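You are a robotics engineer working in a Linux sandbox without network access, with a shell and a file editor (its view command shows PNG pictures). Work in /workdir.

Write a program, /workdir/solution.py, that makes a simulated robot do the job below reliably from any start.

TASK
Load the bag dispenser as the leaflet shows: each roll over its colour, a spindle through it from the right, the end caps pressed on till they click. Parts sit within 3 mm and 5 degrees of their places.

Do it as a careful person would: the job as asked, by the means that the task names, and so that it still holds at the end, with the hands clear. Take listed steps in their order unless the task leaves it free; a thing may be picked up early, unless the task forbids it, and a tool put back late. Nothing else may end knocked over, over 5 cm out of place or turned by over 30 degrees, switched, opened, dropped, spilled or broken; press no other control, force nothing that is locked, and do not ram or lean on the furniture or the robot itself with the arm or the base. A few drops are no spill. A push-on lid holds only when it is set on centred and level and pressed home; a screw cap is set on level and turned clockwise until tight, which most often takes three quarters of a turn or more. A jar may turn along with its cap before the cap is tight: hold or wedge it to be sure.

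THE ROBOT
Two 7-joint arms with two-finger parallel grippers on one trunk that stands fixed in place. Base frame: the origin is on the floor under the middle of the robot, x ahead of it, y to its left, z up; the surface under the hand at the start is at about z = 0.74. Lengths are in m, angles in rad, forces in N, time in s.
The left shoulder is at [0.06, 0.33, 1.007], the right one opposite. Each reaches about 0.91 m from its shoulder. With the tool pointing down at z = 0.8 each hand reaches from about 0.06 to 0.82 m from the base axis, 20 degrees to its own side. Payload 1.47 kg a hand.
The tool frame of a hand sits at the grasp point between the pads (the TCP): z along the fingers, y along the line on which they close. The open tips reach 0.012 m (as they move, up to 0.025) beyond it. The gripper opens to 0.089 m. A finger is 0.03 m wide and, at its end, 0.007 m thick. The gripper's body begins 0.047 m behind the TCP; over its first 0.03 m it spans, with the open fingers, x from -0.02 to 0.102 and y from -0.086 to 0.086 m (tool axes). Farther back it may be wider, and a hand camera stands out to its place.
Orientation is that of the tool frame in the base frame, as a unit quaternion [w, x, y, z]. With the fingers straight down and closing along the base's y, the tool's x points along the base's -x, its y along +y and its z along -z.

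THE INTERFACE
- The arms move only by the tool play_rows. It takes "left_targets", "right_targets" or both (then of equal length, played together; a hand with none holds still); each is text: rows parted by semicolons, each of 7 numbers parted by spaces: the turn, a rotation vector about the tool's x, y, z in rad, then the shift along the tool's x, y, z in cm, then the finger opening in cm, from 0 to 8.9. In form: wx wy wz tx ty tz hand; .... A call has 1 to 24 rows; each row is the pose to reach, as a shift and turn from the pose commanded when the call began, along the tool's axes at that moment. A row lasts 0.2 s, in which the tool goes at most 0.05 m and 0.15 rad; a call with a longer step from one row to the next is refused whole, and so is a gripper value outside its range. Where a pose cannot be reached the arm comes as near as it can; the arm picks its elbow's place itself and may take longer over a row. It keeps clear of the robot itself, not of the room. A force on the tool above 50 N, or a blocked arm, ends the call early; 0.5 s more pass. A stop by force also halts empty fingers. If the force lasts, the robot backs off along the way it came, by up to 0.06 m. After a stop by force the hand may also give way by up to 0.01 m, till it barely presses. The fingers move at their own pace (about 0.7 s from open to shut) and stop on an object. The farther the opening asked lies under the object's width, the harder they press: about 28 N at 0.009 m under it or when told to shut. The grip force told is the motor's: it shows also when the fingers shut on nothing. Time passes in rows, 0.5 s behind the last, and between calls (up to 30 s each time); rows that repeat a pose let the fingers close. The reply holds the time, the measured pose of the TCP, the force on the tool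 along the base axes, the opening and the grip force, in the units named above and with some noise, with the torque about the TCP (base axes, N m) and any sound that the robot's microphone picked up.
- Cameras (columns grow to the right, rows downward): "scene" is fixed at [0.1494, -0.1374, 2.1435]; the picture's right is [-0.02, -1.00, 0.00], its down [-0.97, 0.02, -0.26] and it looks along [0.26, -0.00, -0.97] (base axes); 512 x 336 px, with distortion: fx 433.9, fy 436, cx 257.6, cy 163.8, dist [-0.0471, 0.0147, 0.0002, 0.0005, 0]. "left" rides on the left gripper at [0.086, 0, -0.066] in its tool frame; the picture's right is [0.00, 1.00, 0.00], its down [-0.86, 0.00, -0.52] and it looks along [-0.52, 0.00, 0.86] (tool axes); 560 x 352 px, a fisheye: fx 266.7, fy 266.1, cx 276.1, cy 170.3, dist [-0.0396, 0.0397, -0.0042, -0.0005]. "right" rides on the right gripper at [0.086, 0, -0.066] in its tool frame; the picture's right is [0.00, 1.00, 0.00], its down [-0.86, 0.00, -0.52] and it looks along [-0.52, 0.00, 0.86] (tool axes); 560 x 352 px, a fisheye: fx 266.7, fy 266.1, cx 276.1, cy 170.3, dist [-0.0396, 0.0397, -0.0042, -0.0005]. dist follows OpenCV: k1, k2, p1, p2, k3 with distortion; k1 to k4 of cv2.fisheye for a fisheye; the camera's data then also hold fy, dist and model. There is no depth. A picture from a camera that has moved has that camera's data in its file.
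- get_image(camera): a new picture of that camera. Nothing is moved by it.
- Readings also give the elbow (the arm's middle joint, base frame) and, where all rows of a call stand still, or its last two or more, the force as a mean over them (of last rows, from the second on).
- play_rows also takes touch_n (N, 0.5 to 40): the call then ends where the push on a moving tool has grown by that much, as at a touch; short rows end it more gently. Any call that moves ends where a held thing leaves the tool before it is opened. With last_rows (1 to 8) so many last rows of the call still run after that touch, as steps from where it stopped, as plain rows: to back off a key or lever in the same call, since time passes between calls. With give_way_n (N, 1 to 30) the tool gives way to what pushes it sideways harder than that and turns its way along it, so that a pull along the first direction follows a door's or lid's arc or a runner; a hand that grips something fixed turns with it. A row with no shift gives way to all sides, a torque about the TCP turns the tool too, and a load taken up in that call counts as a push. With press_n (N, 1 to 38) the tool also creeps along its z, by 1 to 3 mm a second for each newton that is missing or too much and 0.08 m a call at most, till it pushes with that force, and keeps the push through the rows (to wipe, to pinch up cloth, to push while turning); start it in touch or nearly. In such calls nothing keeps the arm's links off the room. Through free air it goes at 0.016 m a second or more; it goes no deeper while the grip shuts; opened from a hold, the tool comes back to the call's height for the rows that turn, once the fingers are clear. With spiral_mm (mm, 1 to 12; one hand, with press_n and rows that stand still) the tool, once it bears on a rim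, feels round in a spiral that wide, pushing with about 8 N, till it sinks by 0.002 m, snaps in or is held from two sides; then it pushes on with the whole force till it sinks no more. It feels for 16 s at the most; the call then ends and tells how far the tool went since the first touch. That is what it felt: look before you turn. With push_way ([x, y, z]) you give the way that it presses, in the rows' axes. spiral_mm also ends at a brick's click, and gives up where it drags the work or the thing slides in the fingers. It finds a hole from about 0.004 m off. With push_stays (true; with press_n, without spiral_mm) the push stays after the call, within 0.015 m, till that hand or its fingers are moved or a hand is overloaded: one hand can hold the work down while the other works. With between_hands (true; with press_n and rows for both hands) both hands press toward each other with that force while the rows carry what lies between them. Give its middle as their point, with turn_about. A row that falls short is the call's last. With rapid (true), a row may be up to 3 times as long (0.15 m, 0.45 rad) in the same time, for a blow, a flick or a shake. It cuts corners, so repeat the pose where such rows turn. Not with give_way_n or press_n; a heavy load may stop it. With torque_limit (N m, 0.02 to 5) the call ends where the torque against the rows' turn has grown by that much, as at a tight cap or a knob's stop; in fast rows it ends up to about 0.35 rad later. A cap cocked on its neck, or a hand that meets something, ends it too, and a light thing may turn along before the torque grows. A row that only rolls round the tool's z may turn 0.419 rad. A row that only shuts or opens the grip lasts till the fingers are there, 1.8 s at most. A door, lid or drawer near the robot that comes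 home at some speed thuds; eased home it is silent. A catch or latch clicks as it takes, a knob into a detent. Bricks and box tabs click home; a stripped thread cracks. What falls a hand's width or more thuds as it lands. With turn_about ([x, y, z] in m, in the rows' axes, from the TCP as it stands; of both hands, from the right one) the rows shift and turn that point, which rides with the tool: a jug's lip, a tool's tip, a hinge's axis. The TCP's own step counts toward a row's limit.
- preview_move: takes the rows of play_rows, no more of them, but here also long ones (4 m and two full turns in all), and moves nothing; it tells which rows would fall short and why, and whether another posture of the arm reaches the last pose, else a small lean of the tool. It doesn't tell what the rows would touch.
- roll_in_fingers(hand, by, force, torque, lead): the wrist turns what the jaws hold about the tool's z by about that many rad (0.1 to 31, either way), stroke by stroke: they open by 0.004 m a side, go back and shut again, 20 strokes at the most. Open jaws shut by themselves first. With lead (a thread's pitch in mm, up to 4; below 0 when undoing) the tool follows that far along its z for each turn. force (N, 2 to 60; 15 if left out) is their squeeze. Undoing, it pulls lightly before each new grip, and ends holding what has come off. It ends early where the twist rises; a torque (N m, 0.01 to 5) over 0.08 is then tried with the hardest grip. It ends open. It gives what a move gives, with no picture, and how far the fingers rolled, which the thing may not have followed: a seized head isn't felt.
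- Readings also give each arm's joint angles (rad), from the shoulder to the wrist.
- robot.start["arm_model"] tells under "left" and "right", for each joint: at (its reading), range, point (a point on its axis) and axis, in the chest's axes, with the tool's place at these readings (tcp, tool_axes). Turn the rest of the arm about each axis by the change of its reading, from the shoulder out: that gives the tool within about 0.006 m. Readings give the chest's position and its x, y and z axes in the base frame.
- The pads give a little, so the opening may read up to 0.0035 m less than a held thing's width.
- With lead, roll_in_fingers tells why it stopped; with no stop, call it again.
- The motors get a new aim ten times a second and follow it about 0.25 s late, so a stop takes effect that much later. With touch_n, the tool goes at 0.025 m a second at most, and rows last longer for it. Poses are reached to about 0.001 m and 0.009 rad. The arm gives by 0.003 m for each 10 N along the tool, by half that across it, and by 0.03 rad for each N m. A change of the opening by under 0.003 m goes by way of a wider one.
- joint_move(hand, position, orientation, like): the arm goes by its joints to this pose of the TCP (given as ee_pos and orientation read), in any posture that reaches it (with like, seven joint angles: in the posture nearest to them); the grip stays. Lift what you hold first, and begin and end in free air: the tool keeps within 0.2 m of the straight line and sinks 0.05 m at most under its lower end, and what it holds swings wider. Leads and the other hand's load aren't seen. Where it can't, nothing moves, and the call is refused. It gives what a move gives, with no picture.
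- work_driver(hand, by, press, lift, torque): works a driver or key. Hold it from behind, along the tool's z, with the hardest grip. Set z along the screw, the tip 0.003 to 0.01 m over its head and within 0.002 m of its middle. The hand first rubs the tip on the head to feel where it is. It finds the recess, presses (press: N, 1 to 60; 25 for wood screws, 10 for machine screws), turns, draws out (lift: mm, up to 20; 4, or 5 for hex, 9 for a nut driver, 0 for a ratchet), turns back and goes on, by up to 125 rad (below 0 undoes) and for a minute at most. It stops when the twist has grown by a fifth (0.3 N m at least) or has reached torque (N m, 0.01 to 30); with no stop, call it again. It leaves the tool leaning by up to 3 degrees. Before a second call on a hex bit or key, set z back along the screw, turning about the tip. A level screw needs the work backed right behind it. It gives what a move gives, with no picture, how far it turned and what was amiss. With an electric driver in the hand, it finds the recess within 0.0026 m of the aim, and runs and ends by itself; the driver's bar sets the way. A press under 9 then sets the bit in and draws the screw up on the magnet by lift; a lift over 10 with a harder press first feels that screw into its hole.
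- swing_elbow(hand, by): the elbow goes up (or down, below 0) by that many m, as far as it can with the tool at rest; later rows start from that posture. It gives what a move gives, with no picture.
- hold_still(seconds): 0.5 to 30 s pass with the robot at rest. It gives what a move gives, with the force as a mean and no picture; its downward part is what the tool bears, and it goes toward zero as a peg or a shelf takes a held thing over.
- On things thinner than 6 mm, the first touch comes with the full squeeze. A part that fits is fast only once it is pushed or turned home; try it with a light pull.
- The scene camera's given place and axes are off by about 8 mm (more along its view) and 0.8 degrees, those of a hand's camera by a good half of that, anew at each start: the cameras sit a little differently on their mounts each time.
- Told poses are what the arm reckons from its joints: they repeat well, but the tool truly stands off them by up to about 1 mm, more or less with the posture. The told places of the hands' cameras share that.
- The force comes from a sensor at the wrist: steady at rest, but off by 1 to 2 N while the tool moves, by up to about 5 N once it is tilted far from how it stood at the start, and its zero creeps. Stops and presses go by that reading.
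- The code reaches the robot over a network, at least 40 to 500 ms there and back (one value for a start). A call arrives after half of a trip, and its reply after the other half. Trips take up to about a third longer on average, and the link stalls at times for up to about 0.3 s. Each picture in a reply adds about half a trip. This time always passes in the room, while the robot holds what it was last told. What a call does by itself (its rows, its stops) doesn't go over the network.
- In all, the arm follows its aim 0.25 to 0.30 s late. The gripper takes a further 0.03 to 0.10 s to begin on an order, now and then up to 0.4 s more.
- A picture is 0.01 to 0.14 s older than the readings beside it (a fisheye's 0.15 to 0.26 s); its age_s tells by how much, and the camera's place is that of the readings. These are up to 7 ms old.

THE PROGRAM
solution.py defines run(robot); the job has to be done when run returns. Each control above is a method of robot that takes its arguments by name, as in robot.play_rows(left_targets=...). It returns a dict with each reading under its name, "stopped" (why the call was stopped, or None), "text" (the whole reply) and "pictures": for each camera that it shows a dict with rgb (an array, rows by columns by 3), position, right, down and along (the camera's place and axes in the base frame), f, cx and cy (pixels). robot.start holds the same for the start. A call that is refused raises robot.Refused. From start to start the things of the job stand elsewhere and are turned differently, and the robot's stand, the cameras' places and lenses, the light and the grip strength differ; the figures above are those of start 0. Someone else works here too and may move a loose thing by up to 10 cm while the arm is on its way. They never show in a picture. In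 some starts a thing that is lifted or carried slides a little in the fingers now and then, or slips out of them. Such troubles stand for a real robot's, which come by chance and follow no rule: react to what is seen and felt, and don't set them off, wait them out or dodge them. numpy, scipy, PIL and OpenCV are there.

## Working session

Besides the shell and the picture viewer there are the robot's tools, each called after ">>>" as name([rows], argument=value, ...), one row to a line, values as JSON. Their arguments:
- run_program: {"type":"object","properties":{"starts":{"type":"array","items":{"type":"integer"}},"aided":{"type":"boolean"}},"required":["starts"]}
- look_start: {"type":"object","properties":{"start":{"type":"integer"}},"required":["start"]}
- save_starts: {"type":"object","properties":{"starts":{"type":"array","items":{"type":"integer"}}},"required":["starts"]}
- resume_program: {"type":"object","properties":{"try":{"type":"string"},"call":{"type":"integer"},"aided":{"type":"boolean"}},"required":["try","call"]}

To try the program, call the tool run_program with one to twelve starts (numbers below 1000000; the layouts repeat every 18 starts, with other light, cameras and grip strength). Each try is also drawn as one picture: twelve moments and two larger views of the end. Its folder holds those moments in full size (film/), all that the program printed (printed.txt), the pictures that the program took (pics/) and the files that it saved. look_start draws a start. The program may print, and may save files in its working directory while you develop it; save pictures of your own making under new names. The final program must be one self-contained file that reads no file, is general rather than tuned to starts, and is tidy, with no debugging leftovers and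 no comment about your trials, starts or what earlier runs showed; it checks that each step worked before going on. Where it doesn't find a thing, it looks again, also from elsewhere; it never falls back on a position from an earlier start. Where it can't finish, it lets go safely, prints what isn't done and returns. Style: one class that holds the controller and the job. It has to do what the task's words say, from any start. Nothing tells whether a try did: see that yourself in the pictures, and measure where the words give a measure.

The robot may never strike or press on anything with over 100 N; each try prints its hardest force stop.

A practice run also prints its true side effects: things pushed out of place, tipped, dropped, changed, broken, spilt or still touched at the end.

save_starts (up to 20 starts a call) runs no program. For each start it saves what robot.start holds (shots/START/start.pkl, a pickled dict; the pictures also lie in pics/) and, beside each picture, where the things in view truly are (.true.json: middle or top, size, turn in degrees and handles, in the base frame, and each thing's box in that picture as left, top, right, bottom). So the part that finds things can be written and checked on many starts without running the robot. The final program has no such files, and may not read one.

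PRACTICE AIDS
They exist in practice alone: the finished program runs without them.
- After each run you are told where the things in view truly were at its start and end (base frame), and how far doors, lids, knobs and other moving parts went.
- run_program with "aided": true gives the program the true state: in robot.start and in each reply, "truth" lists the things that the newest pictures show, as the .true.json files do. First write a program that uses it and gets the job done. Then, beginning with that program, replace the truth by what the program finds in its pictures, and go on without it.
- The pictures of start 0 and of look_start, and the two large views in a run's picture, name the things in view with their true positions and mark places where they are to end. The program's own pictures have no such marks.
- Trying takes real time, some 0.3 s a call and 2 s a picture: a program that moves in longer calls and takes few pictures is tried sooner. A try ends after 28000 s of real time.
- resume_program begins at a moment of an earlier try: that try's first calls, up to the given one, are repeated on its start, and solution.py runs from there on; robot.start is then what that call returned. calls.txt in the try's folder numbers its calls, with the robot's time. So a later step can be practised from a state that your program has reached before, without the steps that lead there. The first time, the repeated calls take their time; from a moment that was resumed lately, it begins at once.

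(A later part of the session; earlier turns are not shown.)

```bash
cd /workdir; sed -n 1,345p parts/4_job.py
```

```text
class DispenserLoader:
    """Drives the two arms and loads the dispenser. A step that goes wrong raises RuntimeError and is tried anew."""

    def __init__(self, robot):
        self.robot = robot
        self.reading = robot.start
        self.heard = ''
        chest = np.array(robot.start['chest position']) * 1000
        self.hands = {name: SimpleNamespace(name=name, side=side, shoulder=chest + (60, 330 * side, 0), opening=89,
                                            mount=np.eye(4), dispenser=None, held=None, grasp=None)
                      for name, side in (('left', 1), ('right', -1))}
        for hand in self.hands.values():
            hand.aim = self.tool(hand)
        self.table = box(shift(z=TABLE_Z), (0, 1500), (-1500, 1500), (-200, 0))
        self.low_things = box(shift(z=TABLE_Z), (0, 1500), (-1500, 1500), (-200, 55))
        self.dispenser = None
        self.fixtures = []
        self.colours = {}
        self.seated = {}
        self.loose = []
        self.last_place = None
        self.failed_grasps = []

    # ------------------------------------------------------------ the controller

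    def tool(self, hand):
        pose = shift(*np.array(self.reading[f'{hand.name}_ee_pos']) * 1000)
        pose[:3, :3] = Rotation.from_quat(np.roll(self.reading[f'{hand.name}_orientation'], -1)).as_matrix()
        return pose

    def width(self, hand):
        return self.reading[f'{hand.name}_width'] * 1000

    def last_joint(self, hand):
        return np.degrees(self.reading[f'{hand.name}_joint angles'][6])

    def force(self, hand):
        return np.array(self.reading[f'{hand.name}_ft_force'])

    def play(self, hand, poses, touch=None):
        """Takes the tool through these poses. Tells whether a touch of that many N ended the move."""
        for first in range(0, len(poses), 24):
            part = poses[first:first + 24]
            steps = [inv(hand.aim) @ pose for pose in part]
            rows = ';'.join(' '.join(f'{value:.5f}' for value in (*rotation_vector(step), *step[:3, 3] / 10,
                                                                   hand.opening / 10)) for step in steps)
            self.reading = self.robot.play_rows(**{f'{hand.name}_targets': rows}, **{'touch_n': touch} if touch else {})
            self.heard += str(self.reading.get('heard') or '')
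            stopped, tool = self.reading['stopped'], self.tool(hand)
            distance, angle = difference(tool, part[-1])
            arrived = not stopped and distance < 6 and angle < 2
            # Rows count from the commanded pose, which isn't told: it is reckoned, and drawn towards the readings.
            hand.aim = mix(part[-1], tool, 0.3 if arrived else 1)
            self.check_grips()
            if stopped and touch and 'changed by' in stopped:
                return True
            if not arrived:
                raise RuntimeError(f'the {hand.name} hand did not get there: {stopped or "out of reach"}')
        return False

    def check_grips(self):
        for hand in self.hands.values():
            if hand.held and self.width(hand) < hand.grasp.width - 7:
                kind, hand.held = hand.held.kind, None
                self.last_place = self.tool(hand)[:3, 3]
                raise RuntimeError(f'the {kind} slipped out of the {hand.name} hand')

    def move(self, hand, goal, step=30, touch=None):
        return self.play(hand, glide(hand.aim, goal, step=step) + [goal], touch)

    def settle(self, hand, goal):
        """Takes out what is left of the way to the goal."""
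        for allowed in (0.5, 1):
            distance, angle = difference(self.tool(hand), goal)
            if distance > allowed or angle > allowed / 2.5:
                self.move(hand, goal)

    def set_fingers(self, hand, opening):
        hand.opening = opening
        self.play(hand, [hand.aim] * 2)

    def obstacles(self, but=None):
        parts = [part for part in [*self.seated.values(), *self.loose] if part is not but]
        return [self.table] + self.fixtures + [solid for part in parts for solid in part_solids(part, 1)]

    def bulk(self, hand):
        """Points on the hand and on what it holds, in the tool's frame."""
        if not hand.held:
            return hand_points(hand.opening)
        load = part_solids(make_part(hand.held.kind, None, hand.grasp.grip))
        return np.vstack([hand_points(hand.grasp.width)] + [skin(solid, 12) for solid in load])

    def route(self, hand, goal):
        """Poses that lead up, across and down to the goal, as low and as direct as is safe."""
        start, points = hand.aim, self.bulk(hand)
        solids = [self.low_things] + self.obstacles()
        x, y, z, w = Rotation.from_matrix(goal[:3, :3] @ start[:3, :3].T).as_quat()
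        spin = np.degrees(2 * np.arctan2(z, w))
        spin += 360 * round((hand.side * (posture(hand, goal)[1] - self.last_joint(hand)) - spin) / 360)
        inward = unit((hand.shoulder - (start[:3, 3] + goal[:3, 3]) / 2) * (1, 0.3, 0))
        options = itertools.product(range(TABLE_Z + 80, TABLE_Z + 400, 20), (0, 60, 120, 200))
        fallback = (-np.inf, None)
        for height, detour in sorted(options, key=lambda option: option[0] + 0.6 * option[1]):
            first, last = (shift(z=max(0, height - pose[2, 3])) @ pose for pose in (start, goal))
            across = glide(first, last, spin, step=min(40, norm(last[:3, 3] - first[:3, 3]) / (1 + detour / 12) + 1))
            bulges = np.sin(np.linspace(0, np.pi, len(across) + 1)[1:]) * detour
            across = [shift(*inward * bulge) @ pose for pose, bulge in zip(across, bulges)]
            across = [p for a, b in zip([first] + across, across) for p in glide(a, b, step=42)]
            margin = 640 - max(posture(hand, pose)[0] for pose in across)
            for pose in [first] + across:
                if margin > fallback[0]:
                    margin = min(margin, clearance(apply(pose, points), solids) - 12)
            if margin > fallback[0]:
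                fallback = margin, glide(start, first) + across + glide(last, goal) + [goal]
            if margin >= 0:
                break
        if fallback[0] < -9:
            raise RuntimeError(f'there is no clear way for the {hand.name} hand')
        return fallback[1]

    def travel(self, hand, goal, opening=None, aside=True):
        """Goes through free air to the goal, once the other hand is out of the way."""
        if aside:
            self.park(self.hands['left' if hand.name == 'right' else 'right'])
        hand.opening = hand.opening if opening is None else opening
        if abs(self.reading[f'{hand.name}_joint angles'][2]) > 1:
            self.reading = self.robot.swing_elbow(hand=hand.name, by=0.2)
        self.play(hand, self.route(hand, goal))

    def park(self, hand):
        place = np.array([380, 510 * hand.side, TABLE_Z + 260])
        if norm(self.tool(hand)[:3, 3] - place) > 20:
            poses = [shift(*place) @ tool_turn(heading, 0) for heading in range(0, 360, 15)]
            self.travel(hand, min(poses, key=lambda pose: self.effort(hand, pose)), aside=False)

    def effort(self, hand, pose):
        return strain(hand, pose) + abs(posture(hand, pose)[1] - self.last_joint(hand)) / 120

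    # ------------------------------------------------------------ looking

    def look(self, hand):
        picture = self.robot.get_image(camera=hand.name)['pictures'][hand.name]
        return make_view(picture, hand.mount, self.tool(hand), self.width(hand))

    def look_at(self, hand, target, distance, others=(), axis=None):
        """A view of the target, from another side than the other views, and along the axis if one is given.
        The other hand takes it where this one can't."""
        solids = [self.low_things] + self.obstacles()
        options = []
        for user, heading, lean, swing in itertools.product(self.hands.values(), range(0, 360, 15), (-15, 0, 15),
                                                            (0, 15, 30)):
            pose = looking_pose(user, target, heading, lean, distance, 25, swing)
            cost = self.effort(user, pose) + (abs(lean) + swing) / 40 + 6 * (user is not hand) + 12 * bool(user.held)
            if np.isfinite(cost):
                eye = apply(pose, CAMERA_IN_TOOL)
                sight = unit(target - eye)
                cost += 10 * hidden(eye, target + np.vstack([np.eye(3), -np.eye(3)[:2]]) * 12, self.fixtures).mean()
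                cost += sum(max(0, sight @ unit(target - view.pose[:3, 3]) - 0.78) * 25 for view in others)
                cost += 0 if axis is None else max(0, 0.62 - abs(sight @ axis)) * 30
                options.append((cost, user, pose))
        for _, user, pose in sorted(options, key=lambda option: option[0]):
            if clearance(apply(pose, self.bulk(user) if user.held else hand_points(89)), solids) > 12:
                self.travel(user, pose, None if user.held else 89)
                return self.look(user)
        return None

    def find_dispenser(self):
        """Finds the dispenser by the three labels on its floor, first from where the hands stand."""
        at_start = (make_view(self.robot.start['pictures'][name], np.eye(4), self.tool(hand), self.width(hand))
                    for name, hand in self.hands.items())
        elsewhere = (self.look_at(self.hands['left' if y > 0 else 'right'], np.array([x, y, TABLE_Z]), 460)
                     for x in (520, 620) for y in (-100, 100, -300, 300))
        for view in filter(None, itertools.chain(at_start, elsewhere)):
            for pose in likely_poses([view], 'dispenser', 'label', np.array([550, 0]), 450, [LABEL_Z], 0.45)[:2]:
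                dispenser = make_part('dispenser', 'label', shift(z=-LABEL_Z) @ pose)
                fit_edges(dispenser, [view], [], (10, 10, 8, 0, 0, 3), (6, 4, 2, 1))
                middles = apply(dispenser.pose, [(slot, y, LABEL_Z) for slot in SLOTS for y in (-30, 0, 30)])
                colours = {slot: self.label_colour(view, dispenser.pose, slot) for slot in SLOTS}
                if dispenser.quality > 0.9 and visible(view, middles, []).all() and len(set(colours.values())) == 3:
                    dispenser.pose[2, 3] = TABLE_Z
                    self.dispenser, self.colours = dispenser.pose, colours
                    return
        raise RuntimeError('the dispenser was not found')

    @staticmethod
    def label_colour(view, dispenser, slot):
        pixels = project(view, apply(dispenser, [(slot + x, y, LABEL_Z) for x in (-15, 15) for y in range(-30, 31, 5)]))
        red, green, blue = (np.median(sample(view.rgb[..., k], pixels)) for k in range(3))
        return 'black' if max(green, blue) < 1.25 * red else 'green' if green > blue else 'blue'

    def calibrate(self, hand):
        """Views the labels from all round, which gives the camera's true mount and the dispenser's exact place."""
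        views = []
        out = self.dispenser[:3, 3] - hand.shoulder
        for x, z, around, lean, distance, off_axis in (
                (150, 60, 38, 10, 440, 33), (150, 60, 60, 10, 440, 33), (0, 0, 120, -15, 240, 15),
                (0, 0, 180, -25, 255, 35), (0, 0, 240, 0, 235, 12), (0, 0, 295, 0, 215, 10)):
            heading = np.degrees(np.arctan2(out[1], out[0])) + hand.side * around
            for swing in (0, 8, 16, 24):
                pose = looking_pose(hand, apply(self.dispenser, (x, 0, z)), heading, lean, distance, off_axis, swing)
                if strain(hand, pose) < 3.5 and clearance(apply(pose, self.bulk(hand)), self.obstacles()) > 12:
                    self.travel(hand, pose)
                    views.append(self.look(hand))
                    break
        if len(views) < 3:
            raise RuntimeError(f'the {hand.name} hand cannot see the dispenser from enough sides')
        dispenser = make_part('dispenser', 'label', self.dispenser)
        correction = fit_edges(dispenser, views, dispenser_solids(self.dispenser), (10, 10, 0.3, 0, 0, 3),
                               (12, 9, 6, 4, 2, 1, 1, 1), (6, 6, 6, 0.6, 0.6, 0.6))
        if dispenser.quality < 0.8:
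            raise RuntimeError(f'the {hand.name} camera does not confirm the dispenser')
        hand.mount = hand.mount @ correction
        hand.dispenser = self.dispenser = dispenser.pose
        return views

    def survey(self):
        """Finds the dispenser, calibrates both cameras on it, and finds the leaflet that stands behind it."""
        self.find_dispenser()
        behind = box(self.dispenser @ shift(130) @ turn('y', 20), (0, 400), (-400, 400), (-200, 290))
        self.fixtures = dispenser_solids(self.dispenser) + [behind]
        leaflet = None
        for name in ('right', 'left'):
            views = self.calibrate(self.hands[name])
            leaflet = leaflet or find_leaflet(views[:2], self.dispenser)
            self.fixtures = dispenser_solids(self.dispenser) + [leaflet or behind]

    def is_seated_there(self, position):
        return any(norm(part.pose[:3, 3] - position) < 20 for part in self.seated.values())

    def find_parts(self, views, centre):
        """All loose parts around the centre that these views show."""
        parts = []
        for colour in ROLL_COLOURS:
            rolls = [fit_part(make_part('roll', colour, pose), views, self.fixtures, (15, 15, 15, 0, 12, 15),
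                              (16, 12, 8, 5, 3, 2, 1, 1))
                     for pose in likely_poses(views, 'roll', colour, centre, 170, (25, 45, 65, 85, 105), 0.3)[:2]]
            parts += sorted((roll for roll in rolls if roll.quality > 0.5), key=lambda roll: -roll.quality)[:1]
        for pose in likely_poses(views, 'octagon', 'orange', centre, 130, range(13, 100, 8), 0.58):
            if self.is_seated_there(pose[:3, 3]) or any(norm(p.pose[:3, 3] - pose[:3, 3]) < 22 for p in parts):
                continue
            part = fit_octagon(pose[:3, 3], views, self.fixtures)
            if part.quality < 0.7:
                continue
            may_be_knob = abs(part.pose[2, 0]) < 0.6 and any(('spindle', slot) not in self.seated for slot in SLOTS)
            axis, clearness = find_shaft(part, views, self.fixtures) if may_be_knob else (None, 0)
            if clearness > 0.05:
                part.pose = frame(part.pose[:3, 3], axis, part.pose[:3, 2])
                fit_part(part, views, self.fixtures, (3, 3, 3, 10, 0, 0), (2, 1, 1))
            else:
                part.kind = 'cap'
            parts.append(part)
        return [part for part in parts if not self.is_seated_there(part.pose[:3, 3])]

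    def inspect(self, kind, colour, spot):
        """Looks closely at what lies at the spot; gives the part of this kind that is nearest to it."""
        hand, views, axis = self.hands[KINDS[kind].hand], [], None
        for _ in range(4):
            view = self.look_at(hand, spot, 270 if kind == 'roll' else 205, views[-2:], axis)
            if view is None:
                return None
            views.append(view)
            if len(views) < 2:
                continue
            self.loose = self.find_parts(views[-3:], spot)
            wanted = [part for part in self.loose if (part.kind, part.colour) == (kind, colour)]
            if not wanted:
                if len(views) > 2:
                    return None
                continue
            part = min(wanted, key=lambda part: norm(part.pose[:3, 3] - spot))
            spot, axis = part.pose[:3, 3], part.pose[:3, 0]
            if kind == 'spindle' and len(views) < 3:
                axis = unit(np.cross(axis, UP))
            elif kind != 'cap':
                return part
            elif side := bore_side(part, views, self.fixtures):
                part.pose = part.pose @ turn('z', 90 - 90 * side)
                return fit_part(part, views[-3:], self.fixtures, (3, 3, 3, 5, 5, 5), (2, 1, 1))
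        return None

    def sightings(self, kind, colour, slot):
        """Yields loose parts of this kind, searching the table from where one is most likely to be."""
        likely = apply(self.dispenser, (slot, {'roll': 300, 'spindle': -350, 'cap': 150}[kind], 0))
        likely = likely if self.last_place is None else self.last_place * (1, 1, 0) + UP * TABLE_Z
        spots = apply(self.dispenser, [(x, y, 0) for x in (-170, 10, 150) for y in (-520, -280, 0, 250, 500)])
        spots = [likely] + sorted(spots, key=lambda spot: norm(spot - likely))
        for spot in spots:
            view = self.look_at(self.hands[KINDS[kind].hand], spot, 370)
            if view is None:
                continue
            shape, heights = ('roll', (27, 60)) if kind == 'roll' else ('octagon', (17, 57))
            places = [pose[:3, 3] for pose in likely_poses([view], shape, colour, spot, 320, heights, 0.42)]
            places = [place for place in places if self.may_be(kind, colour, place, view)]
            for place in sorted(places, key=lambda place: norm(place - likely))[:3]:
                part = self.inspect(kind, colour, place)
                if part:
                    yield part

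    def may_be(self, kind, colour, place, view):
        """Whether a patch of the right colour is worth a closer look."""
        if not visible(view, place[None], self.fixtures[-1:])[0]:
            return False
        sight = unit(place - view.pose[:3, 3])
        return not any(norm(np.cross(part.pose[:3, 3] - place, sight)) < 24
                       for part in self.seated.values() if part.colour == colour)

    def measure_held(self, hand):
        """Looks how the part lies in the fingers, since it may have slid."""
        view, tool, grip = self.look(hand), self.tool(hand), hand.grasp.grip
        part = make_part(hand.held.kind, hand.held.colour, tool @ grip)
        if part.kind == 'roll':
            slides, pitches, spread = range(-9, 10, 3), (-6, 0, 6), (4, 0.7, 4, 0, 6, 0.3)
        else:
            slides, pitches, spread = (-3, 0, 3), (0,), (1.5, 0.5, 3, 0, 2 * (part.kind == 'cap'), 0)
        guesses = [inv(grip) @ shift(x, 0, z) @ grip @ turn('y', pitch)
                   for x in slides for z in range(-3, 13, 3) for pitch in pitches]
        part = fit_near(part, guesses, [view], [], spread)
        if part.quality > 0.5:
            hand.grasp.grip = inv(tool) @ part.pose

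    def seat_error(self, hand, view, kind, slot):
        """How far a part is off its seat, in the seat's frame; infinite if the view doesn't show it there."""
        home = seat_pose(hand.dispenser, kind, slot)
        solids = self.fixtures + [solid for other in self.seated.values() for solid in part_solids(other)
                                  if other.kind == 'roll' and norm(other.pose[:3, 3] - home[:3, 3]) > 30]
        if kind == 'roll':
            guesses, spread = [shift(x, y) for x in (-3, 0, 3) for y in (-2, 0, 2)], (3, 2, 0.25, 0, 0.2, 1)
        else:
            guesses = [shift(x) @ turn('x', spin) for x in (-9, -6, -3, 0) for spin in (-15, 0, 15)]
            spread = (3, 1, 0.25, 8, 0.2, 0.3)
        part = fit_near(make_part(kind, self.colour(kind, slot), home), guesses, [view], solids, spread)
        error = (inv(home) @ part.pose)[:3, 3]
        return error if part.quality > 0.6 and norm(error[1:]) < 4.5 else np.full(3, np.inf)

    def colour(self, kind, slot):
        return self.colours[slot] if kind == 'roll' else 'orange'

    # ------------------------------------------------------------ taking and setting down

    def seats(self, hand, kind, slot):
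        """The poses in which a part may go into its seat, each with the way from where it starts."""
        home = shift(z=(HOLE_Z - AXIS_Z) * (kind == 'spindle')) @ seat_pose(hand.dispenser, kind, slot)
        way = {'roll': -55 * UP, 'spindle': (SPINDLE_TIP - 2.5) * home[:3, 0], 'cap': 25 * home[:3, 0]}[kind]
        return [SimpleNamespace(cost=abs(tilt) / (5 if kind == 'roll' else 20),
                                pose=home @ turn('z', end) @ turn('x', tilt), way=way)
```

```bash
cd /workdir; sed -n 345,700p parts/4_job.py
```

```text
                                pose=home @ turn('z', end) @ turn('x', tilt), way=way)
                for end in ((0, 180) if kind == 'roll' else (0,)) for tilt in (0, -10, 10, -20, 20, -30, 30, -38, 38)]

    def free_places(self, hand, kind):
        """Poses on the bare table in which a part is easy to take."""
        side = -1 if kind == 'spindle' else 1
        wish = apply(self.dispenser, (-130, 380 * side if kind == 'spindle' else 190, 0))
        view = self.look_at(hand, wish, 370)
        length = {'roll': (-85, 85), 'spindle': (-45, SPINDLE_TIP + 10), 'cap': (-45, 30)}[kind]
        footprint = np.array([(x, y, 0) for x in np.arange(*length, 8) for y in range(-52, 53, 8)])
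        places = []
        for x, y in sorted(itertools.product(range(-120, 181, 20), range(-200, 201, 20)), key=norm):
            pose = shift(*wish + (x, y, 0)) @ turn('z', -90 * side)
            points = apply(pose, footprint)
            if view and len(places) < 4 and looks_bare(view, points).all() and clearance(points, self.fixtures) > 10:
                places.append(shift(z=KINDS[kind].width / 2) @ pose)
        turns = {'roll': [(0, turn('z', end) @ turn('x', tilt)) for end in (0, 180) for tilt in (0, -20, 20)],
                 'spindle': [(0, turn('y', 3))],
                 'cap': [(abs(pitch) / 5, shift(z=3 * (pitch != 0)) @ turn('y', pitch))
                         for pitch in (0, -12, 12, -25, 25)]}[kind]
        return [SimpleNamespace(cost=cost + abs(yaw) / 30, pose=place @ turn('z', yaw) @ extra, way=-50 * UP)
                for place in places for cost, extra in turns for yaw in ((0, -35, 35) if kind == 'cap' else (0,))]

    def best_goal(self, hand, kind, grasp, goals, solids):
        """The cheapest of the goals that the hand can reach with this grasp and leave again, and its cost."""
        shut, opened = hand_points(grasp.width), hand_points(grasp.width + KINDS[kind].opening - KINDS[kind].width)
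        best, least = None, np.inf
        for goal in goals:
            tool = goal.pose @ inv(grasp.grip)
            before, after = shift(*-goal.way) @ tool, tool @ shift(z=-45)
            cost = goal.cost + max(strain(hand, tool), strain(hand, before))
            cost += 0 if tool[2, 2] < -0.45 else np.inf
            if cost < least:
                gap = 30
                for pose, points in ((tool, shut), (tool, opened), (before, shut), (after, opened),
                                     (shift(*-goal.way / 2) @ tool, shut), (tool @ shift(z=-20), opened)):
                    gap = min(gap, clearance(apply(pose, points), solids)) if gap > 0 else gap
                cost += tightness(gap)
            if cost < least:
                best, least = goal, cost
        return best, least

    def best_grasp(self, hand, part, goals, by_ends=False):
        """The cheapest grasp that is clear where the part lies and at one of the goals, and its cost."""
        kind, around = KINDS[part.kind], self.obstacles(but=part)
        near = around + self.supports(part)
        best, least, onward = None, np.inf, {}
        for grasp in grasps(part):
            if grasp.cost >= least:
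                break
            cost = grasp.cost + max(strain(hand, grasp.tool), strain(hand, grasp.tool @ shift(z=-60)))
            cost += sum(4 for tool in self.failed_grasps if np.all(np.less(difference(tool, grasp.tool), (8, 15))))
            if cost + onward.get(id(grasp.grip), 0) >= least or (grasp.by_ends and not by_ends):
                continue
            gap = clearance(apply(grasp.tool, hand_points(grasp.width)), around)
            for back in (0, 20, 40, 60):
                points = apply(grasp.tool @ shift(z=-back), hand_points(grasp.width + kind.opening - kind.width))
                gap = min(gap, clearance(points, near)) if gap > 0 else gap
            cost += tightness(gap)
            if cost < least and id(grasp.grip) not in onward:
                onward[id(grasp.grip)] = self.best_goal(hand, part.kind, grasp, goals, around)[1]
            if cost < least and cost + onward[id(grasp.grip)] < least:
                best, least = grasp, cost + onward[id(grasp.grip)]
        return best, least

    @staticmethod
    def supports(part):
        """The part itself and what it may rest on: a board with ribs, or the posts under a shaft."""
        level = frame(part.pose[:3, 3], part.pose[:3, 0])
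        if part.kind == 'roll':
            return part_solids(part) + [box(level, (-60, 60), (-70, 70), (-40, -20))]
        if part.kind == 'spindle':
            return [box(level, (14, SPINDLE_TIP), (-14, 14), (-20, 3))]
        return []

    def take(self, hand, part, grasp):
        """Takes the part, after a last look from just above it."""
        kind = KINDS[part.kind]
        self.last_place = part.pose[:3, 3]
        self.failed_grasps.append(grasp.tool)
        self.travel(hand, grasp.tool @ shift(z=-60), grasp.width + kind.opening - kind.width)
        before, turning = part.pose, 0 if part.kind == 'spindle' else 3
        fit_part(part, [self.look(hand)], self.fixtures, (2, 2, 0.3, 0, 0, turning), (4, 2, 1, 1))
        if part.quality < 0.5 or difference(before, part.pose)[0] > 6:
            self.failed_grasps.pop()
            raise RuntimeError(f'the {part.kind} is no longer where it was')
        goal = part.pose @ inv(before) @ grasp.tool
        self.settle(hand, goal @ shift(z=-35))
        if self.move(hand, goal, step=10, touch=5):
            short = (inv(self.tool(hand)) @ goal)[2, 3]
            self.move(hand, self.tool(hand) @ shift(z=-1 if short < 4 else short - 60))
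            if short >= 4:
                raise RuntimeError(f'the fingers met something on the way down to the {part.kind}')
        self.set_fingers(hand, 0)
        if abs(self.width(hand) - grasp.width) > 4:
            self.set_fingers(hand, grasp.width + kind.opening - kind.width)
            self.move(hand, self.tool(hand) @ shift(z=-60), step=20)
            raise RuntimeError(f'the fingers did not close on the {part.kind} as they should')
        off = (inv(self.tool(hand)) @ goal)[:3, 3]
        grasp.grip = shift(off[0], 0, off[2]) @ grasp.grip
        hand.held, hand.grasp = part, grasp
        self.failed_grasps.pop()
        self.loose = [other for other in self.loose if other is not part]

    def release(self, hand):
        """Opens the fingers, at first by so little that a round part can't roll off, and draws them back."""
        kind = KINDS[hand.held.kind]
        hand.held = None
        self.set_fingers(hand, self.width(hand) + 2.5)
        self.set_fingers(hand, hand.grasp.width + kind.opening - kind.width)
        self.move(hand, self.tool(hand) @ shift(z=-60), step=20)

    def approach(self, hand, goals):
        """Brings the held part to where its way to the best goal starts, and returns that goal."""
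        goal = self.best_goal(hand, hand.held.kind, hand.grasp, goals, self.obstacles())[0]
        if goal is None:
            raise RuntimeError(f'the {hand.held.kind} cannot be brought to its place in this grip')
        self.travel(hand, shift(*-goal.way) @ goal.pose @ inv(hand.grasp.grip))
        return goal

    def line_up(self, hand, goal):
        """Puts the held part exactly at the start of its way, as it now lies in the fingers."""
        self.measure_held(hand)
        self.settle(hand, shift(*-goal.way) @ goal.pose @ inv(hand.grasp.grip))

    def advance(self, hand, goal, beyond, touch, step=5):
        """Moves the held part along its way, till a touch or to so far beyond the goal. Tells how much is left."""
        direction = unit(goal.way)
        tool = goal.pose @ inv(hand.grasp.grip)
        self.move(hand, shift(*direction * beyond) @ tool, step, touch)
        return (tool[:3, 3] - self.tool(hand)[:3, 3]) @ direction

    def set_down(self, hand, places=None):
        """Lays what the hand holds on the bare table, or else back where it was taken from."""
        places = places or self.free_places(hand, hand.held.kind)
        if self.best_goal(hand, hand.held.kind, hand.grasp, places, self.obstacles())[0]:
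            goal = self.approach(hand, places)
        else:
            goal = SimpleNamespace(pose=hand.grasp.tool @ hand.grasp.grip, way=60 * hand.grasp.tool[:3, 2])
            self.travel(hand, hand.grasp.tool @ shift(z=-60))
        self.advance(hand, goal, 1, touch=4)
        self.last_place = goal.pose[:3, 3]
        self.release(hand)

    def fetch(self, kind, colour, slot):
        """Finds a part and takes it in a grip that suits its seat, if need be after laying it somewhere better."""
        own = self.hands[KINDS[kind].hand]
        other = self.hands['left' if own.name == 'right' else 'right']
        for part in self.sightings(kind, colour, slot):
            for hand in (own, other) if kind == 'roll' else (own,):
                grasp, cost = self.best_grasp(hand, part, self.seats(hand, kind, slot))
                if cost < 14:
                    self.take(hand, part, grasp)
                    return hand
            places = self.free_places(own, kind)
            hand, grasp, _ = min(((hand, *self.best_grasp(hand, part, places, by_ends=True)) for hand in (own, other)),
                                 key=lambda option: option[2])
            if grasp:
                self.take(hand, part, grasp)
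                self.set_down(hand, places)
                raise RuntimeError(f'the {kind} had to be laid somewhere else first')
        raise RuntimeError(f'no {kind} was found that can be taken')

    # ------------------------------------------------------------ the three steps

    def seat_roll(self, hand, slot):
        goal = self.approach(hand, self.seats(hand, 'roll', slot))
        for _ in range(3):
            self.line_up(hand, goal)
            if self.advance(hand, goal, 4, touch=4, step=8) < 3.5:
                return self.release(hand)
            self.advance(hand, goal, -norm(goal.way), touch=None, step=20)
        raise RuntimeError('the roll does not go down into its cradle')

    def aim_spindle(self, hand, goal):
        """Looks where the hole and the spindle's tip are, and corrects the goal and the grip by that."""
        for _ in range(5):
            hole = frame(goal.pose[:3, 3] + unit(goal.way) * (KNOB_Y - WALL_OUTSIDE), goal.way)
            low = frame(goal.pose[:3, 3] - goal.way, goal.way - 3 * UP, goal.pose[:3, 2])
            self.settle(hand, low @ inv(hand.grasp.grip))
            offsets = tip_and_hole(self.look(hand), self.tool(hand) @ hand.grasp.grip, hole)
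            if offsets is None:
                return
            self.bend_grip(hand, offsets[0])
            if norm(offsets[0] - offsets[1]) < 3.5:
                goal.pose = shift(*offsets[1]) @ goal.pose
                return

    def bend_grip(self, hand, tip_offset, knob_offset=0):
        """Takes the held spindle's ends to be off by this much from where they were thought to be."""
        spindle = self.tool(hand) @ hand.grasp.grip
        axis = spindle[:3, 0] * SPINDLE_TIP + tip_offset - knob_offset
        hand.grasp.grip = inv(self.tool(hand)) @ frame(spindle[:3, 3] + knob_offset, axis, spindle[:3, 2])

    def feel_in(self, hand, goal, back, through, offsets):
        """Pushes the tip at a hole from back mm short of home to through mm short of it, trying these offsets."""
        grip = hand.grasp.grip
        across = frame((0, 0, 0), goal.way)[:3, 1:3]
        for offset in offsets:
            hand.grasp.grip = grip
            self.bend_grip(hand, across @ offset)
            self.settle(hand, shift(*-unit(goal.way) * back) @ goal.pose @ inv(hand.grasp.grip))
            if self.advance(hand, goal, -through, touch=5) < max(through, 0) + 2:
                return True
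            self.advance(hand, goal, -back, touch=None)
        return False

    def seat_spindle(self, hand, slot):
        goal = self.approach(hand, self.seats(hand, 'spindle', slot))
        length, direction, knob_offset = norm(goal.way), unit(goal.way), np.zeros(3)
        for _ in range(4):
            self.line_up(hand, goal)
            self.aim_spindle(hand, goal)
            self.bend_grip(hand, 0, knob_offset)
            free = self.force(hand)
            if not self.feel_in(hand, goal, length, length - 28, ((0, 0), (0, -4), (0, 4), (4, 0), (-4, 0))):
                continue
            self.advance(hand, goal, -24, touch=8, step=20)
            # A shaft that bears on the first hole's rim shows that the knob is off the line of the holes.
            push = np.cross(direction, np.cross(self.force(hand) - free, direction))
            bears = norm(push) > 1.5
            if self.feel_in(hand, goal, 24, -3, ((0, 0),) if bears else ((0, 0), (0, -3), (0, 3), (3, 0), (-3, 0))):
                return self.release(hand)
            self.advance(hand, goal, -length, touch=None, step=20)
            knob_offset -= 1.5 * bears * unit(push)
        raise RuntimeError('the spindle does not go through')

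    def back_spindle(self, slot):
        """Sets the right hand's shut fingertips against the knob, so that the spindle stays in under the cap."""
        hand = self.hands['right']
        home = seat_pose(hand.dispenser, 'spindle', slot)
        tool = home @ shift(-10) @ tool_turn(0, 12) @ shift(15.5, 0, 1 - fingertip(0))
        self.travel(hand, shift(*-22 * home[:3, 0]) @ tool, 0, aside=False)
        if not self.move(hand, shift(*5 * home[:3, 0]) @ tool, step=5, touch=4):
            raise RuntimeError('the spindle\'s knob was not felt')
        self.move(hand, shift(*0.5 * home[:3, 0]) @ self.tool(hand))

    def seat_cap(self, hand, slot):
        goal = self.approach(hand, self.seats(hand, 'cap', slot))
        backing = self.hands['right']
        self.back_spindle(slot)
        try:
            across = frame((0, 0, 0), goal.way)[:3, 1:3]
            self.heard = ''
            for offset, force in (((0, 0), 10), ((0, 0), 16), ((0, -2), 12), ((0, 2), 12), ((2, 0), 12), ((-2, 0), 12)):
                aim = SimpleNamespace(pose=shift(*across @ offset) @ goal.pose, way=goal.way)
                self.line_up(hand, aim)
                self.advance(hand, aim, 5, touch=force, step=3)
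                if 'snap' in self.heard or self.cap_holds(hand, aim):
                    return self.release(hand)
                self.advance(hand, aim, -norm(aim.way), touch=None, step=10)
            raise RuntimeError('the cap does not click on')
        finally:
            self.move(backing, shift(*unit(goal.way) * 20) @ self.tool(backing))

    def cap_holds(self, hand, goal):
        """Tries the cap with a light pull."""
        return self.advance(hand, goal, -8, touch=6, step=2) < 5

    def centre_roll(self, hand, slot, error):
        """Shifts a roll to the middle of its cradle."""
        home = seat_pose(hand.dispenser, 'roll', slot)
        roll = make_part('roll', self.colours[slot], home @ shift(*error))
        self.loose = []
        grasp = self.best_grasp(hand, roll, self.seats(hand, 'roll', slot))[0]
        if grasp is None:
            raise RuntimeError('the roll cannot be taken to centre it')
        self.take(hand, roll, grasp)
        try:
            level = frame(home[:3, 3], home[:3, 0] * np.sign(home[:3, 0] @ (self.tool(hand) @ grasp.grip)[:3, 0]),
                          (self.tool(hand) @ grasp.grip)[:3, 2])
            goal = SimpleNamespace(pose=level, way=-1.5 * UP)
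            self.line_up(hand, goal)
            self.advance(hand, goal, 2, touch=3, step=1)
        finally:
            if hand.held:
                self.release(hand)

    def check(self, kind, slot):
        """Looks whether a part is in its seat, and puts right a roll or spindle that is a little off."""
        hand = self.hands[KINDS[kind].hand]
        home = seat_pose(hand.dispenser, kind, slot)
        self.seated.pop((kind, slot), None)
        views = []
        for allowed in (1.8, 2, 2.4, 2.8):
            view = self.look_at(hand, home[:3, 3], 210 if kind == 'roll' else 180, views[-1:])
            if view is None or len(views) > 1:
                break
            error = self.seat_error(hand, view, kind, slot)
            if norm(error[:2]) < allowed or (kind != 'roll' and abs(error[0]) < 2.5):
                self.seated[kind, slot] = make_part(kind, self.colour(kind, slot), home)
                return True
            if np.isinf(error[0]) or kind == 'cap':
                views.append(view)
            elif kind == 'roll':
                self.centre_roll(hand, slot, error)
            else:
                self.back_spindle(slot)
                self.move(hand, shift(*-20 * home[:3, 0]) @ self.tool(hand))
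        return False

    def load(self, kind, slot):
        """Gets one part into its seat, trying anew after each mishap."""
        seat = {'roll': self.seat_roll, 'spindle': self.seat_spindle, 'cap': self.seat_cap}[kind]
        self.last_place, self.failed_grasps = None, []
        for _ in range(8):
            try:
                self.put_away()
                seat(self.fetch(kind, self.colour(kind, slot), slot), slot)
                self.last_place = seat_pose(self.dispenser, kind, slot)[:3, 3]
                if self.check(kind, slot):
                    return True
                print(f'The {kind} is not seen in its seat.')
            except (RuntimeError, self.robot.Refused) as trouble:
                print(f'Trying again: {trouble}.')
        return False

    def put_away(self):
        for hand in self.hands.values():
            if hand.held:
                self.set_down(hand)

    def run(self):
        self.survey()
        for kind, slots in (('roll', SLOTS[::-1]), ('spindle', SLOTS), ('cap', SLOTS)):
            for slot in slots:
                if not self.load(kind, slot):
                    return
        for hand in self.hands.values():
            self.park(hand)


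def run(robot):
    DispenserLoader(robot).run()
```

```bash
cd /workdir/dev; cat sm.py; cat rp.py; cat ed.py; ls ../runs; nproc
```

```text
# sm.py RUN [pattern]: compact summary
import sys,glob,re,os,pickle,numpy as np
for d in sorted(glob.glob(f'/workdir/runs/{sys.argv[1]}*')):
    f=d+'/trace.txt' if os.path.exists(d+'/trace.txt') else d+'/printed.txt'
    T=open(f).read().splitlines(); print('==',d.split('/')[-1])
    if len(sys.argv)>2:
        for l in T:
            if re.search(sys.argv[2],l): print(l[:190])
        continue
    n=lambda p:sum(bool(re.search(p,l)) for l in T)
    out=[]; cur=[]
    for l in T:
        m=re.match(r"  \[(\d+)-(\d+)\] (\w+) (\[.*?\]) ?(.*) \(",l)
        if not l.startswith('  ['): print('   ',l[:200])
        if m:
            a,b,name,arg,res=m.groups()
            if name=='inspect' and not res.strip(): cur.append('?')
            if name=='aim_spindle': cur.append('A')
            if name=='advance' and 'right' in arg and '-24' not in arg and not (175<float(res)<179): cur.append(str(round(float(res))))
            if name in('centre_roll','set_down'): cur.append(name)
            if name=='seat_error': cur.append('e('+','.join(res.strip('[]').split()[:2])+')')
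            if name=='load': out.append(f"{arg[2:5]}@{a}:"+' '.join(cur)+('' if res=='True' else ' FAIL')); cur=[]
    print('   ',' | '.join(out+[' '.join(cur)]),' swings',n('swing'))
# replay tools
import sys,pickle,time,glob
sys.path.insert(0,'/workdir/dev')
from src import *
import src
np.set_printoptions(precision=2,suppress=True,linewidth=200)
class End(BaseException): pass
class Replay:
    class Refused(Exception): pass
    def __init__(s,run):
        s.path=glob.glob(f'/workdir/runs/{run}*')[0]; s.log=pickle.load(open(s.path+'/log.pkl','rb')); s.start=s.log[0][2]; s.i=1; s.stop=10**9
    def __getattr__(s,name):
        def call(**k):
            if s.i>=min(s.stop,len(s.log)): raise End
            n,kk,r=s.log[s.i]
            if n!=name or set(kk)!=set(k): print('DIVERGED at',s.i,n,name); raise End
            s.i+=1
            if isinstance(r,str): raise s.Refused(r)
            return r
        return call
def tool_of(r,h):
    T=shift(*np.array(r[h+'_ee_pos'])*1000); T[:3,:3]=Rotation.from_quat(np.roll(r[h+'_orientation'],-1)).as_matrix(); return T
def setup(run):
    """job after the survey, from the log's own first pictures"""
    R=Replay(run); J=DispenserLoader(R); J.R=R
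    J.travel=lambda *a,**k: None
    pics=[i for i,l in enumerate(R.log) if l[0]=='get_image']
    def look(hand):
        i=pics.pop(0); assert R.log[i][1]['camera']==hand.name; return view_at(J,i)
    J.look=look; J.survey(); del J.look; del J.travel
    return J
def reading_at(J,i): return next(l[2] for l in J.R.log[i::-1] if l[0]!='get_image' and not isinstance(l[2],str))
def view_at(J,i):
    n,k,r=J.R.log[i]; assert n=='get_image',(i,n); h=k['camera']; rd=reading_at(J,i)
    v=make_view(r['pictures'][h],J.hands[h].mount,tool_of(rd,h),rd[h+'_width']*1000); v.truth=r.get('truth',[]); v.tool=tool_of(rd,h); v.i=i; v.hand=h; v.width=rd[h+'_width']*1000
    return v
def pics(J,a=0,b=10**9): return [i for i,l in enumerate(J.R.log) if l[0]=='get_image' and a<=i<b]
def draw(view,things=(),solids=(),sc=1.5,occ=[],text=''):
    im=cv2.resize(np.clip(view.rgb[...,::-1]*150,0,255).astype(np.uint8),None,fx=sc,fy=sc,interpolation=cv2.INTER_CUBIC)
    def dot(p,c):
        for u in project(view,p): cv2.circle(im,tuple(np.round((u+.5)*sc-.5).astype(int).tolist()),1,c,-1)
    for t in things:
        p=apply(t.pose,edges_of(t,apply(inv(t.pose),view.pose[:3,3]))[0]); s=visible(view,p,list(occ)); dot(p[s],(0,255,255)); dot(p[~s],(255,0,255))
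    for s in solids:
        g=np.linspace(-1,1,60); P=[]
        for k in range(3):
            for a in(-1,1):
                for b in(-1,1): P+=[np.roll([t,a,b],k) for t in g]
        dot(apply(s.pose,np.array(P)*s.half),(255,255,0))
    im=np.ascontiguousarray(im[::-1,::-1]); cv2.putText(im,f'{getattr(view,"i","")} {text}',(5,20),0,.6,(0,255,255),1); return im
def sheet(ims,cols,out='/workdir/v/a.png'):
    ims=list(ims)
    while len(ims)%cols: ims.append(ims[0]*0)
    cv2.imwrite(out,np.vstack([np.hstack(ims[i:i+cols]) for i in range(0,len(ims),cols)]))
def true_part(t):
    c=np.array(t['centre'])*1000; n=t['name']
    if 'bag roll' in n: return make_part('roll',n.split()[0],shift(*c)@turn('z',t['yaw']+90))
    if n=='end cap': return make_part('cap','orange',shift(*c)@turn('z',t['yaw']+180))
    if n=='spindle': return make_part('spindle','orange',shift(*c)@turn('z',(t['yaw']+90)%180)@shift(-84.5))
def true_parts(v): return [true_part(t) for t in v.truth if 'yaw' in t and ('bag roll' in t['name'] or t['name'] in('end cap','spindle'))]
if __name__=='__main__':
    J=setup(sys.argv[1]); I=pics(J,int(sys.argv[2]),int(sys.argv[3])); sc=float(sys.argv[4]) if len(sys.argv)>4 else 1
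    sheet([draw(v:=view_at(J,i),true_parts(v) if len(sys.argv)>5 else [],sc=sc,occ=J.fixtures) for i in I],int(1700/560/sc))

def crop(v,P,sc=8,w=48,h=None,marks=(),gain=150,text=''):
    h=h or w; u=project(v,np.array(P,float)); M=np.array([[-sc,0,u[0]*sc+w*sc/2],[0,-sc,u[1]*sc+h*sc/2]])
    im=cv2.warpAffine(np.clip(v.rgb[...,::-1]*gain,0,255).astype(np.uint8),M,(w*sc,h*sc),flags=cv2.INTER_CUBIC)
    for pts,c in marks:
        for q in project(v,pts): cv2.circle(im,tuple(np.round(M@np.r_[q,1]).astype(int).tolist()),1,c,-1)
    cv2.putText(im,f'{v.i} {text}',(5,20),0,.55,(0,255,255),1); return im
def outline(t,v): return apply(t.pose,edges_of(t,apply(inv(t.pose),v.pose[:3,3]))[0])
def sub(path, old, new):
    s=open(path).read(); assert s.count(old)==1,(path,old[:60],s.count(old)); open(path,'w').write(s.replace(old,new))
def between(path,a,b,new):
    s=open(path).read(); assert s.count(a)==1,(a,s.count(a)); i=s.index(a); j=s.index(b,i); open(path,'w').write(s[:i]+new+s[j:])
G='/workdir/parts/1_geometry.py'; V='/workdir/parts/2_vision.py'; P='/workdir/parts/3_plans.py'; Jb='/workdir/parts/4_job.py'; W='/workdir/dev/wrap.py'
002_start1
003_start0
004_start0
005_start0
006_start0
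007_start19
008_start19
009_start19
009_start20
2
```

```bash
cd /workdir/dev; python sm.py 009; python sm.py 009_start19 'aim_spindle|Trying|measure_held.*right'; python rp.py 009_start19 186 225 1
```

```text
== 009_start19
    Trying again: the roll slipped out of the left hand.
    Trying again: the roll slipped out of the left hand.
    calls 315 pictures 88 cpu 52
    rol@27:e(0.4,-1.5) | rol@73:e(-0.1,-0.8) | rol@93:e(-1.1,0.6) | spi@113:A 149 0 e(-1.8,-1.) | spi@143:A 148 0 e(-1.4,-0.2) | spi@175:A 167 167 167 167 167 A 149 1 e(-1.1,-0.6) | cap@228:e(0.,-0.2) | cap@258:e(-0.6,0.5) | cap@286:e(-0.2,0.4) |   swings 0
== 009_start20
    calls 303 pictures 81 cpu 48
    rol@30:e(0.2,1.5) | rol@52:e(1.7,0.9) centre_roll e(0.4,-0.2) | rol@85:e(0.3,-0.9) | spi@105:A 148 1 e(-0.7,-1.1) | spi@139:A 149 1 e(-0.1,-1.) | spi@168:A 149 2 2 e(-0.5,-1.) | cap@208:e(-0.9,1.1) | cap@240:e(-0.4,1.2) | cap@270:e(1.9,1.9) |   swings 0
== 009_start19
Trying again: the roll slipped out of the left hand.
Trying again: the roll slipped out of the left hand.
  [128-129] measure_held ['right'] grip [-9.7  0.  22.2] axis [-168.2    0.    61.2] | err [0.6 2.4 1. ] yaw 40.9 tilt 91 (0.2s)
  [131-133] aim_spindle ['right'] grip [-9.7 -0.  22.2] axis [-168.     1.    61.6] | err [-0.6  2.5  0.6] yaw 52.4 tilt 92 (0.2s)
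  [158-159] measure_held ['right'] grip [-10.1   0.   22.2] axis [-168.2    0.    61.2] | err [ 1.   2.8 -0. ] yaw 7.2 tilt 90 (0.2s)
  [161-165] aim_spindle ['right'] grip [-10.1  -0.   22.2] axis [-168.8    2.1   59.5] | err [-0.4  2.4  1.4] yaw -39.1 tilt 91 (0.5s)
  [189-190] measure_held ['right'] grip [-9.8  0.  22.2] axis [-168.2    0.    61.2] | err [0.9 1.9 2.3] yaw -44.1 tilt 91 (0.2s)
  [190-194] aim_spindle ['right'] grip [-9.8  0.  22.2] axis [-167.6    1.9   62.8] | err [0.1 1.8 1.5] yaw -33.2 tilt 91 (0.6s)
  [211-212] measure_held ['right'] grip [-9.8 -0.  22.2] axis [-167.6   -2.1   62.8] | err [1.8 2.  5.4] yaw -82.2 tilt 93 (0.2s)
  [213-218] aim_spindle ['right'] grip [-9.8 -0.  22.2] axis [-164.4    2.2   70.7] | err [-0.2  1.7  1.9] yaw -69.1 tilt 91 (0.5s)
```

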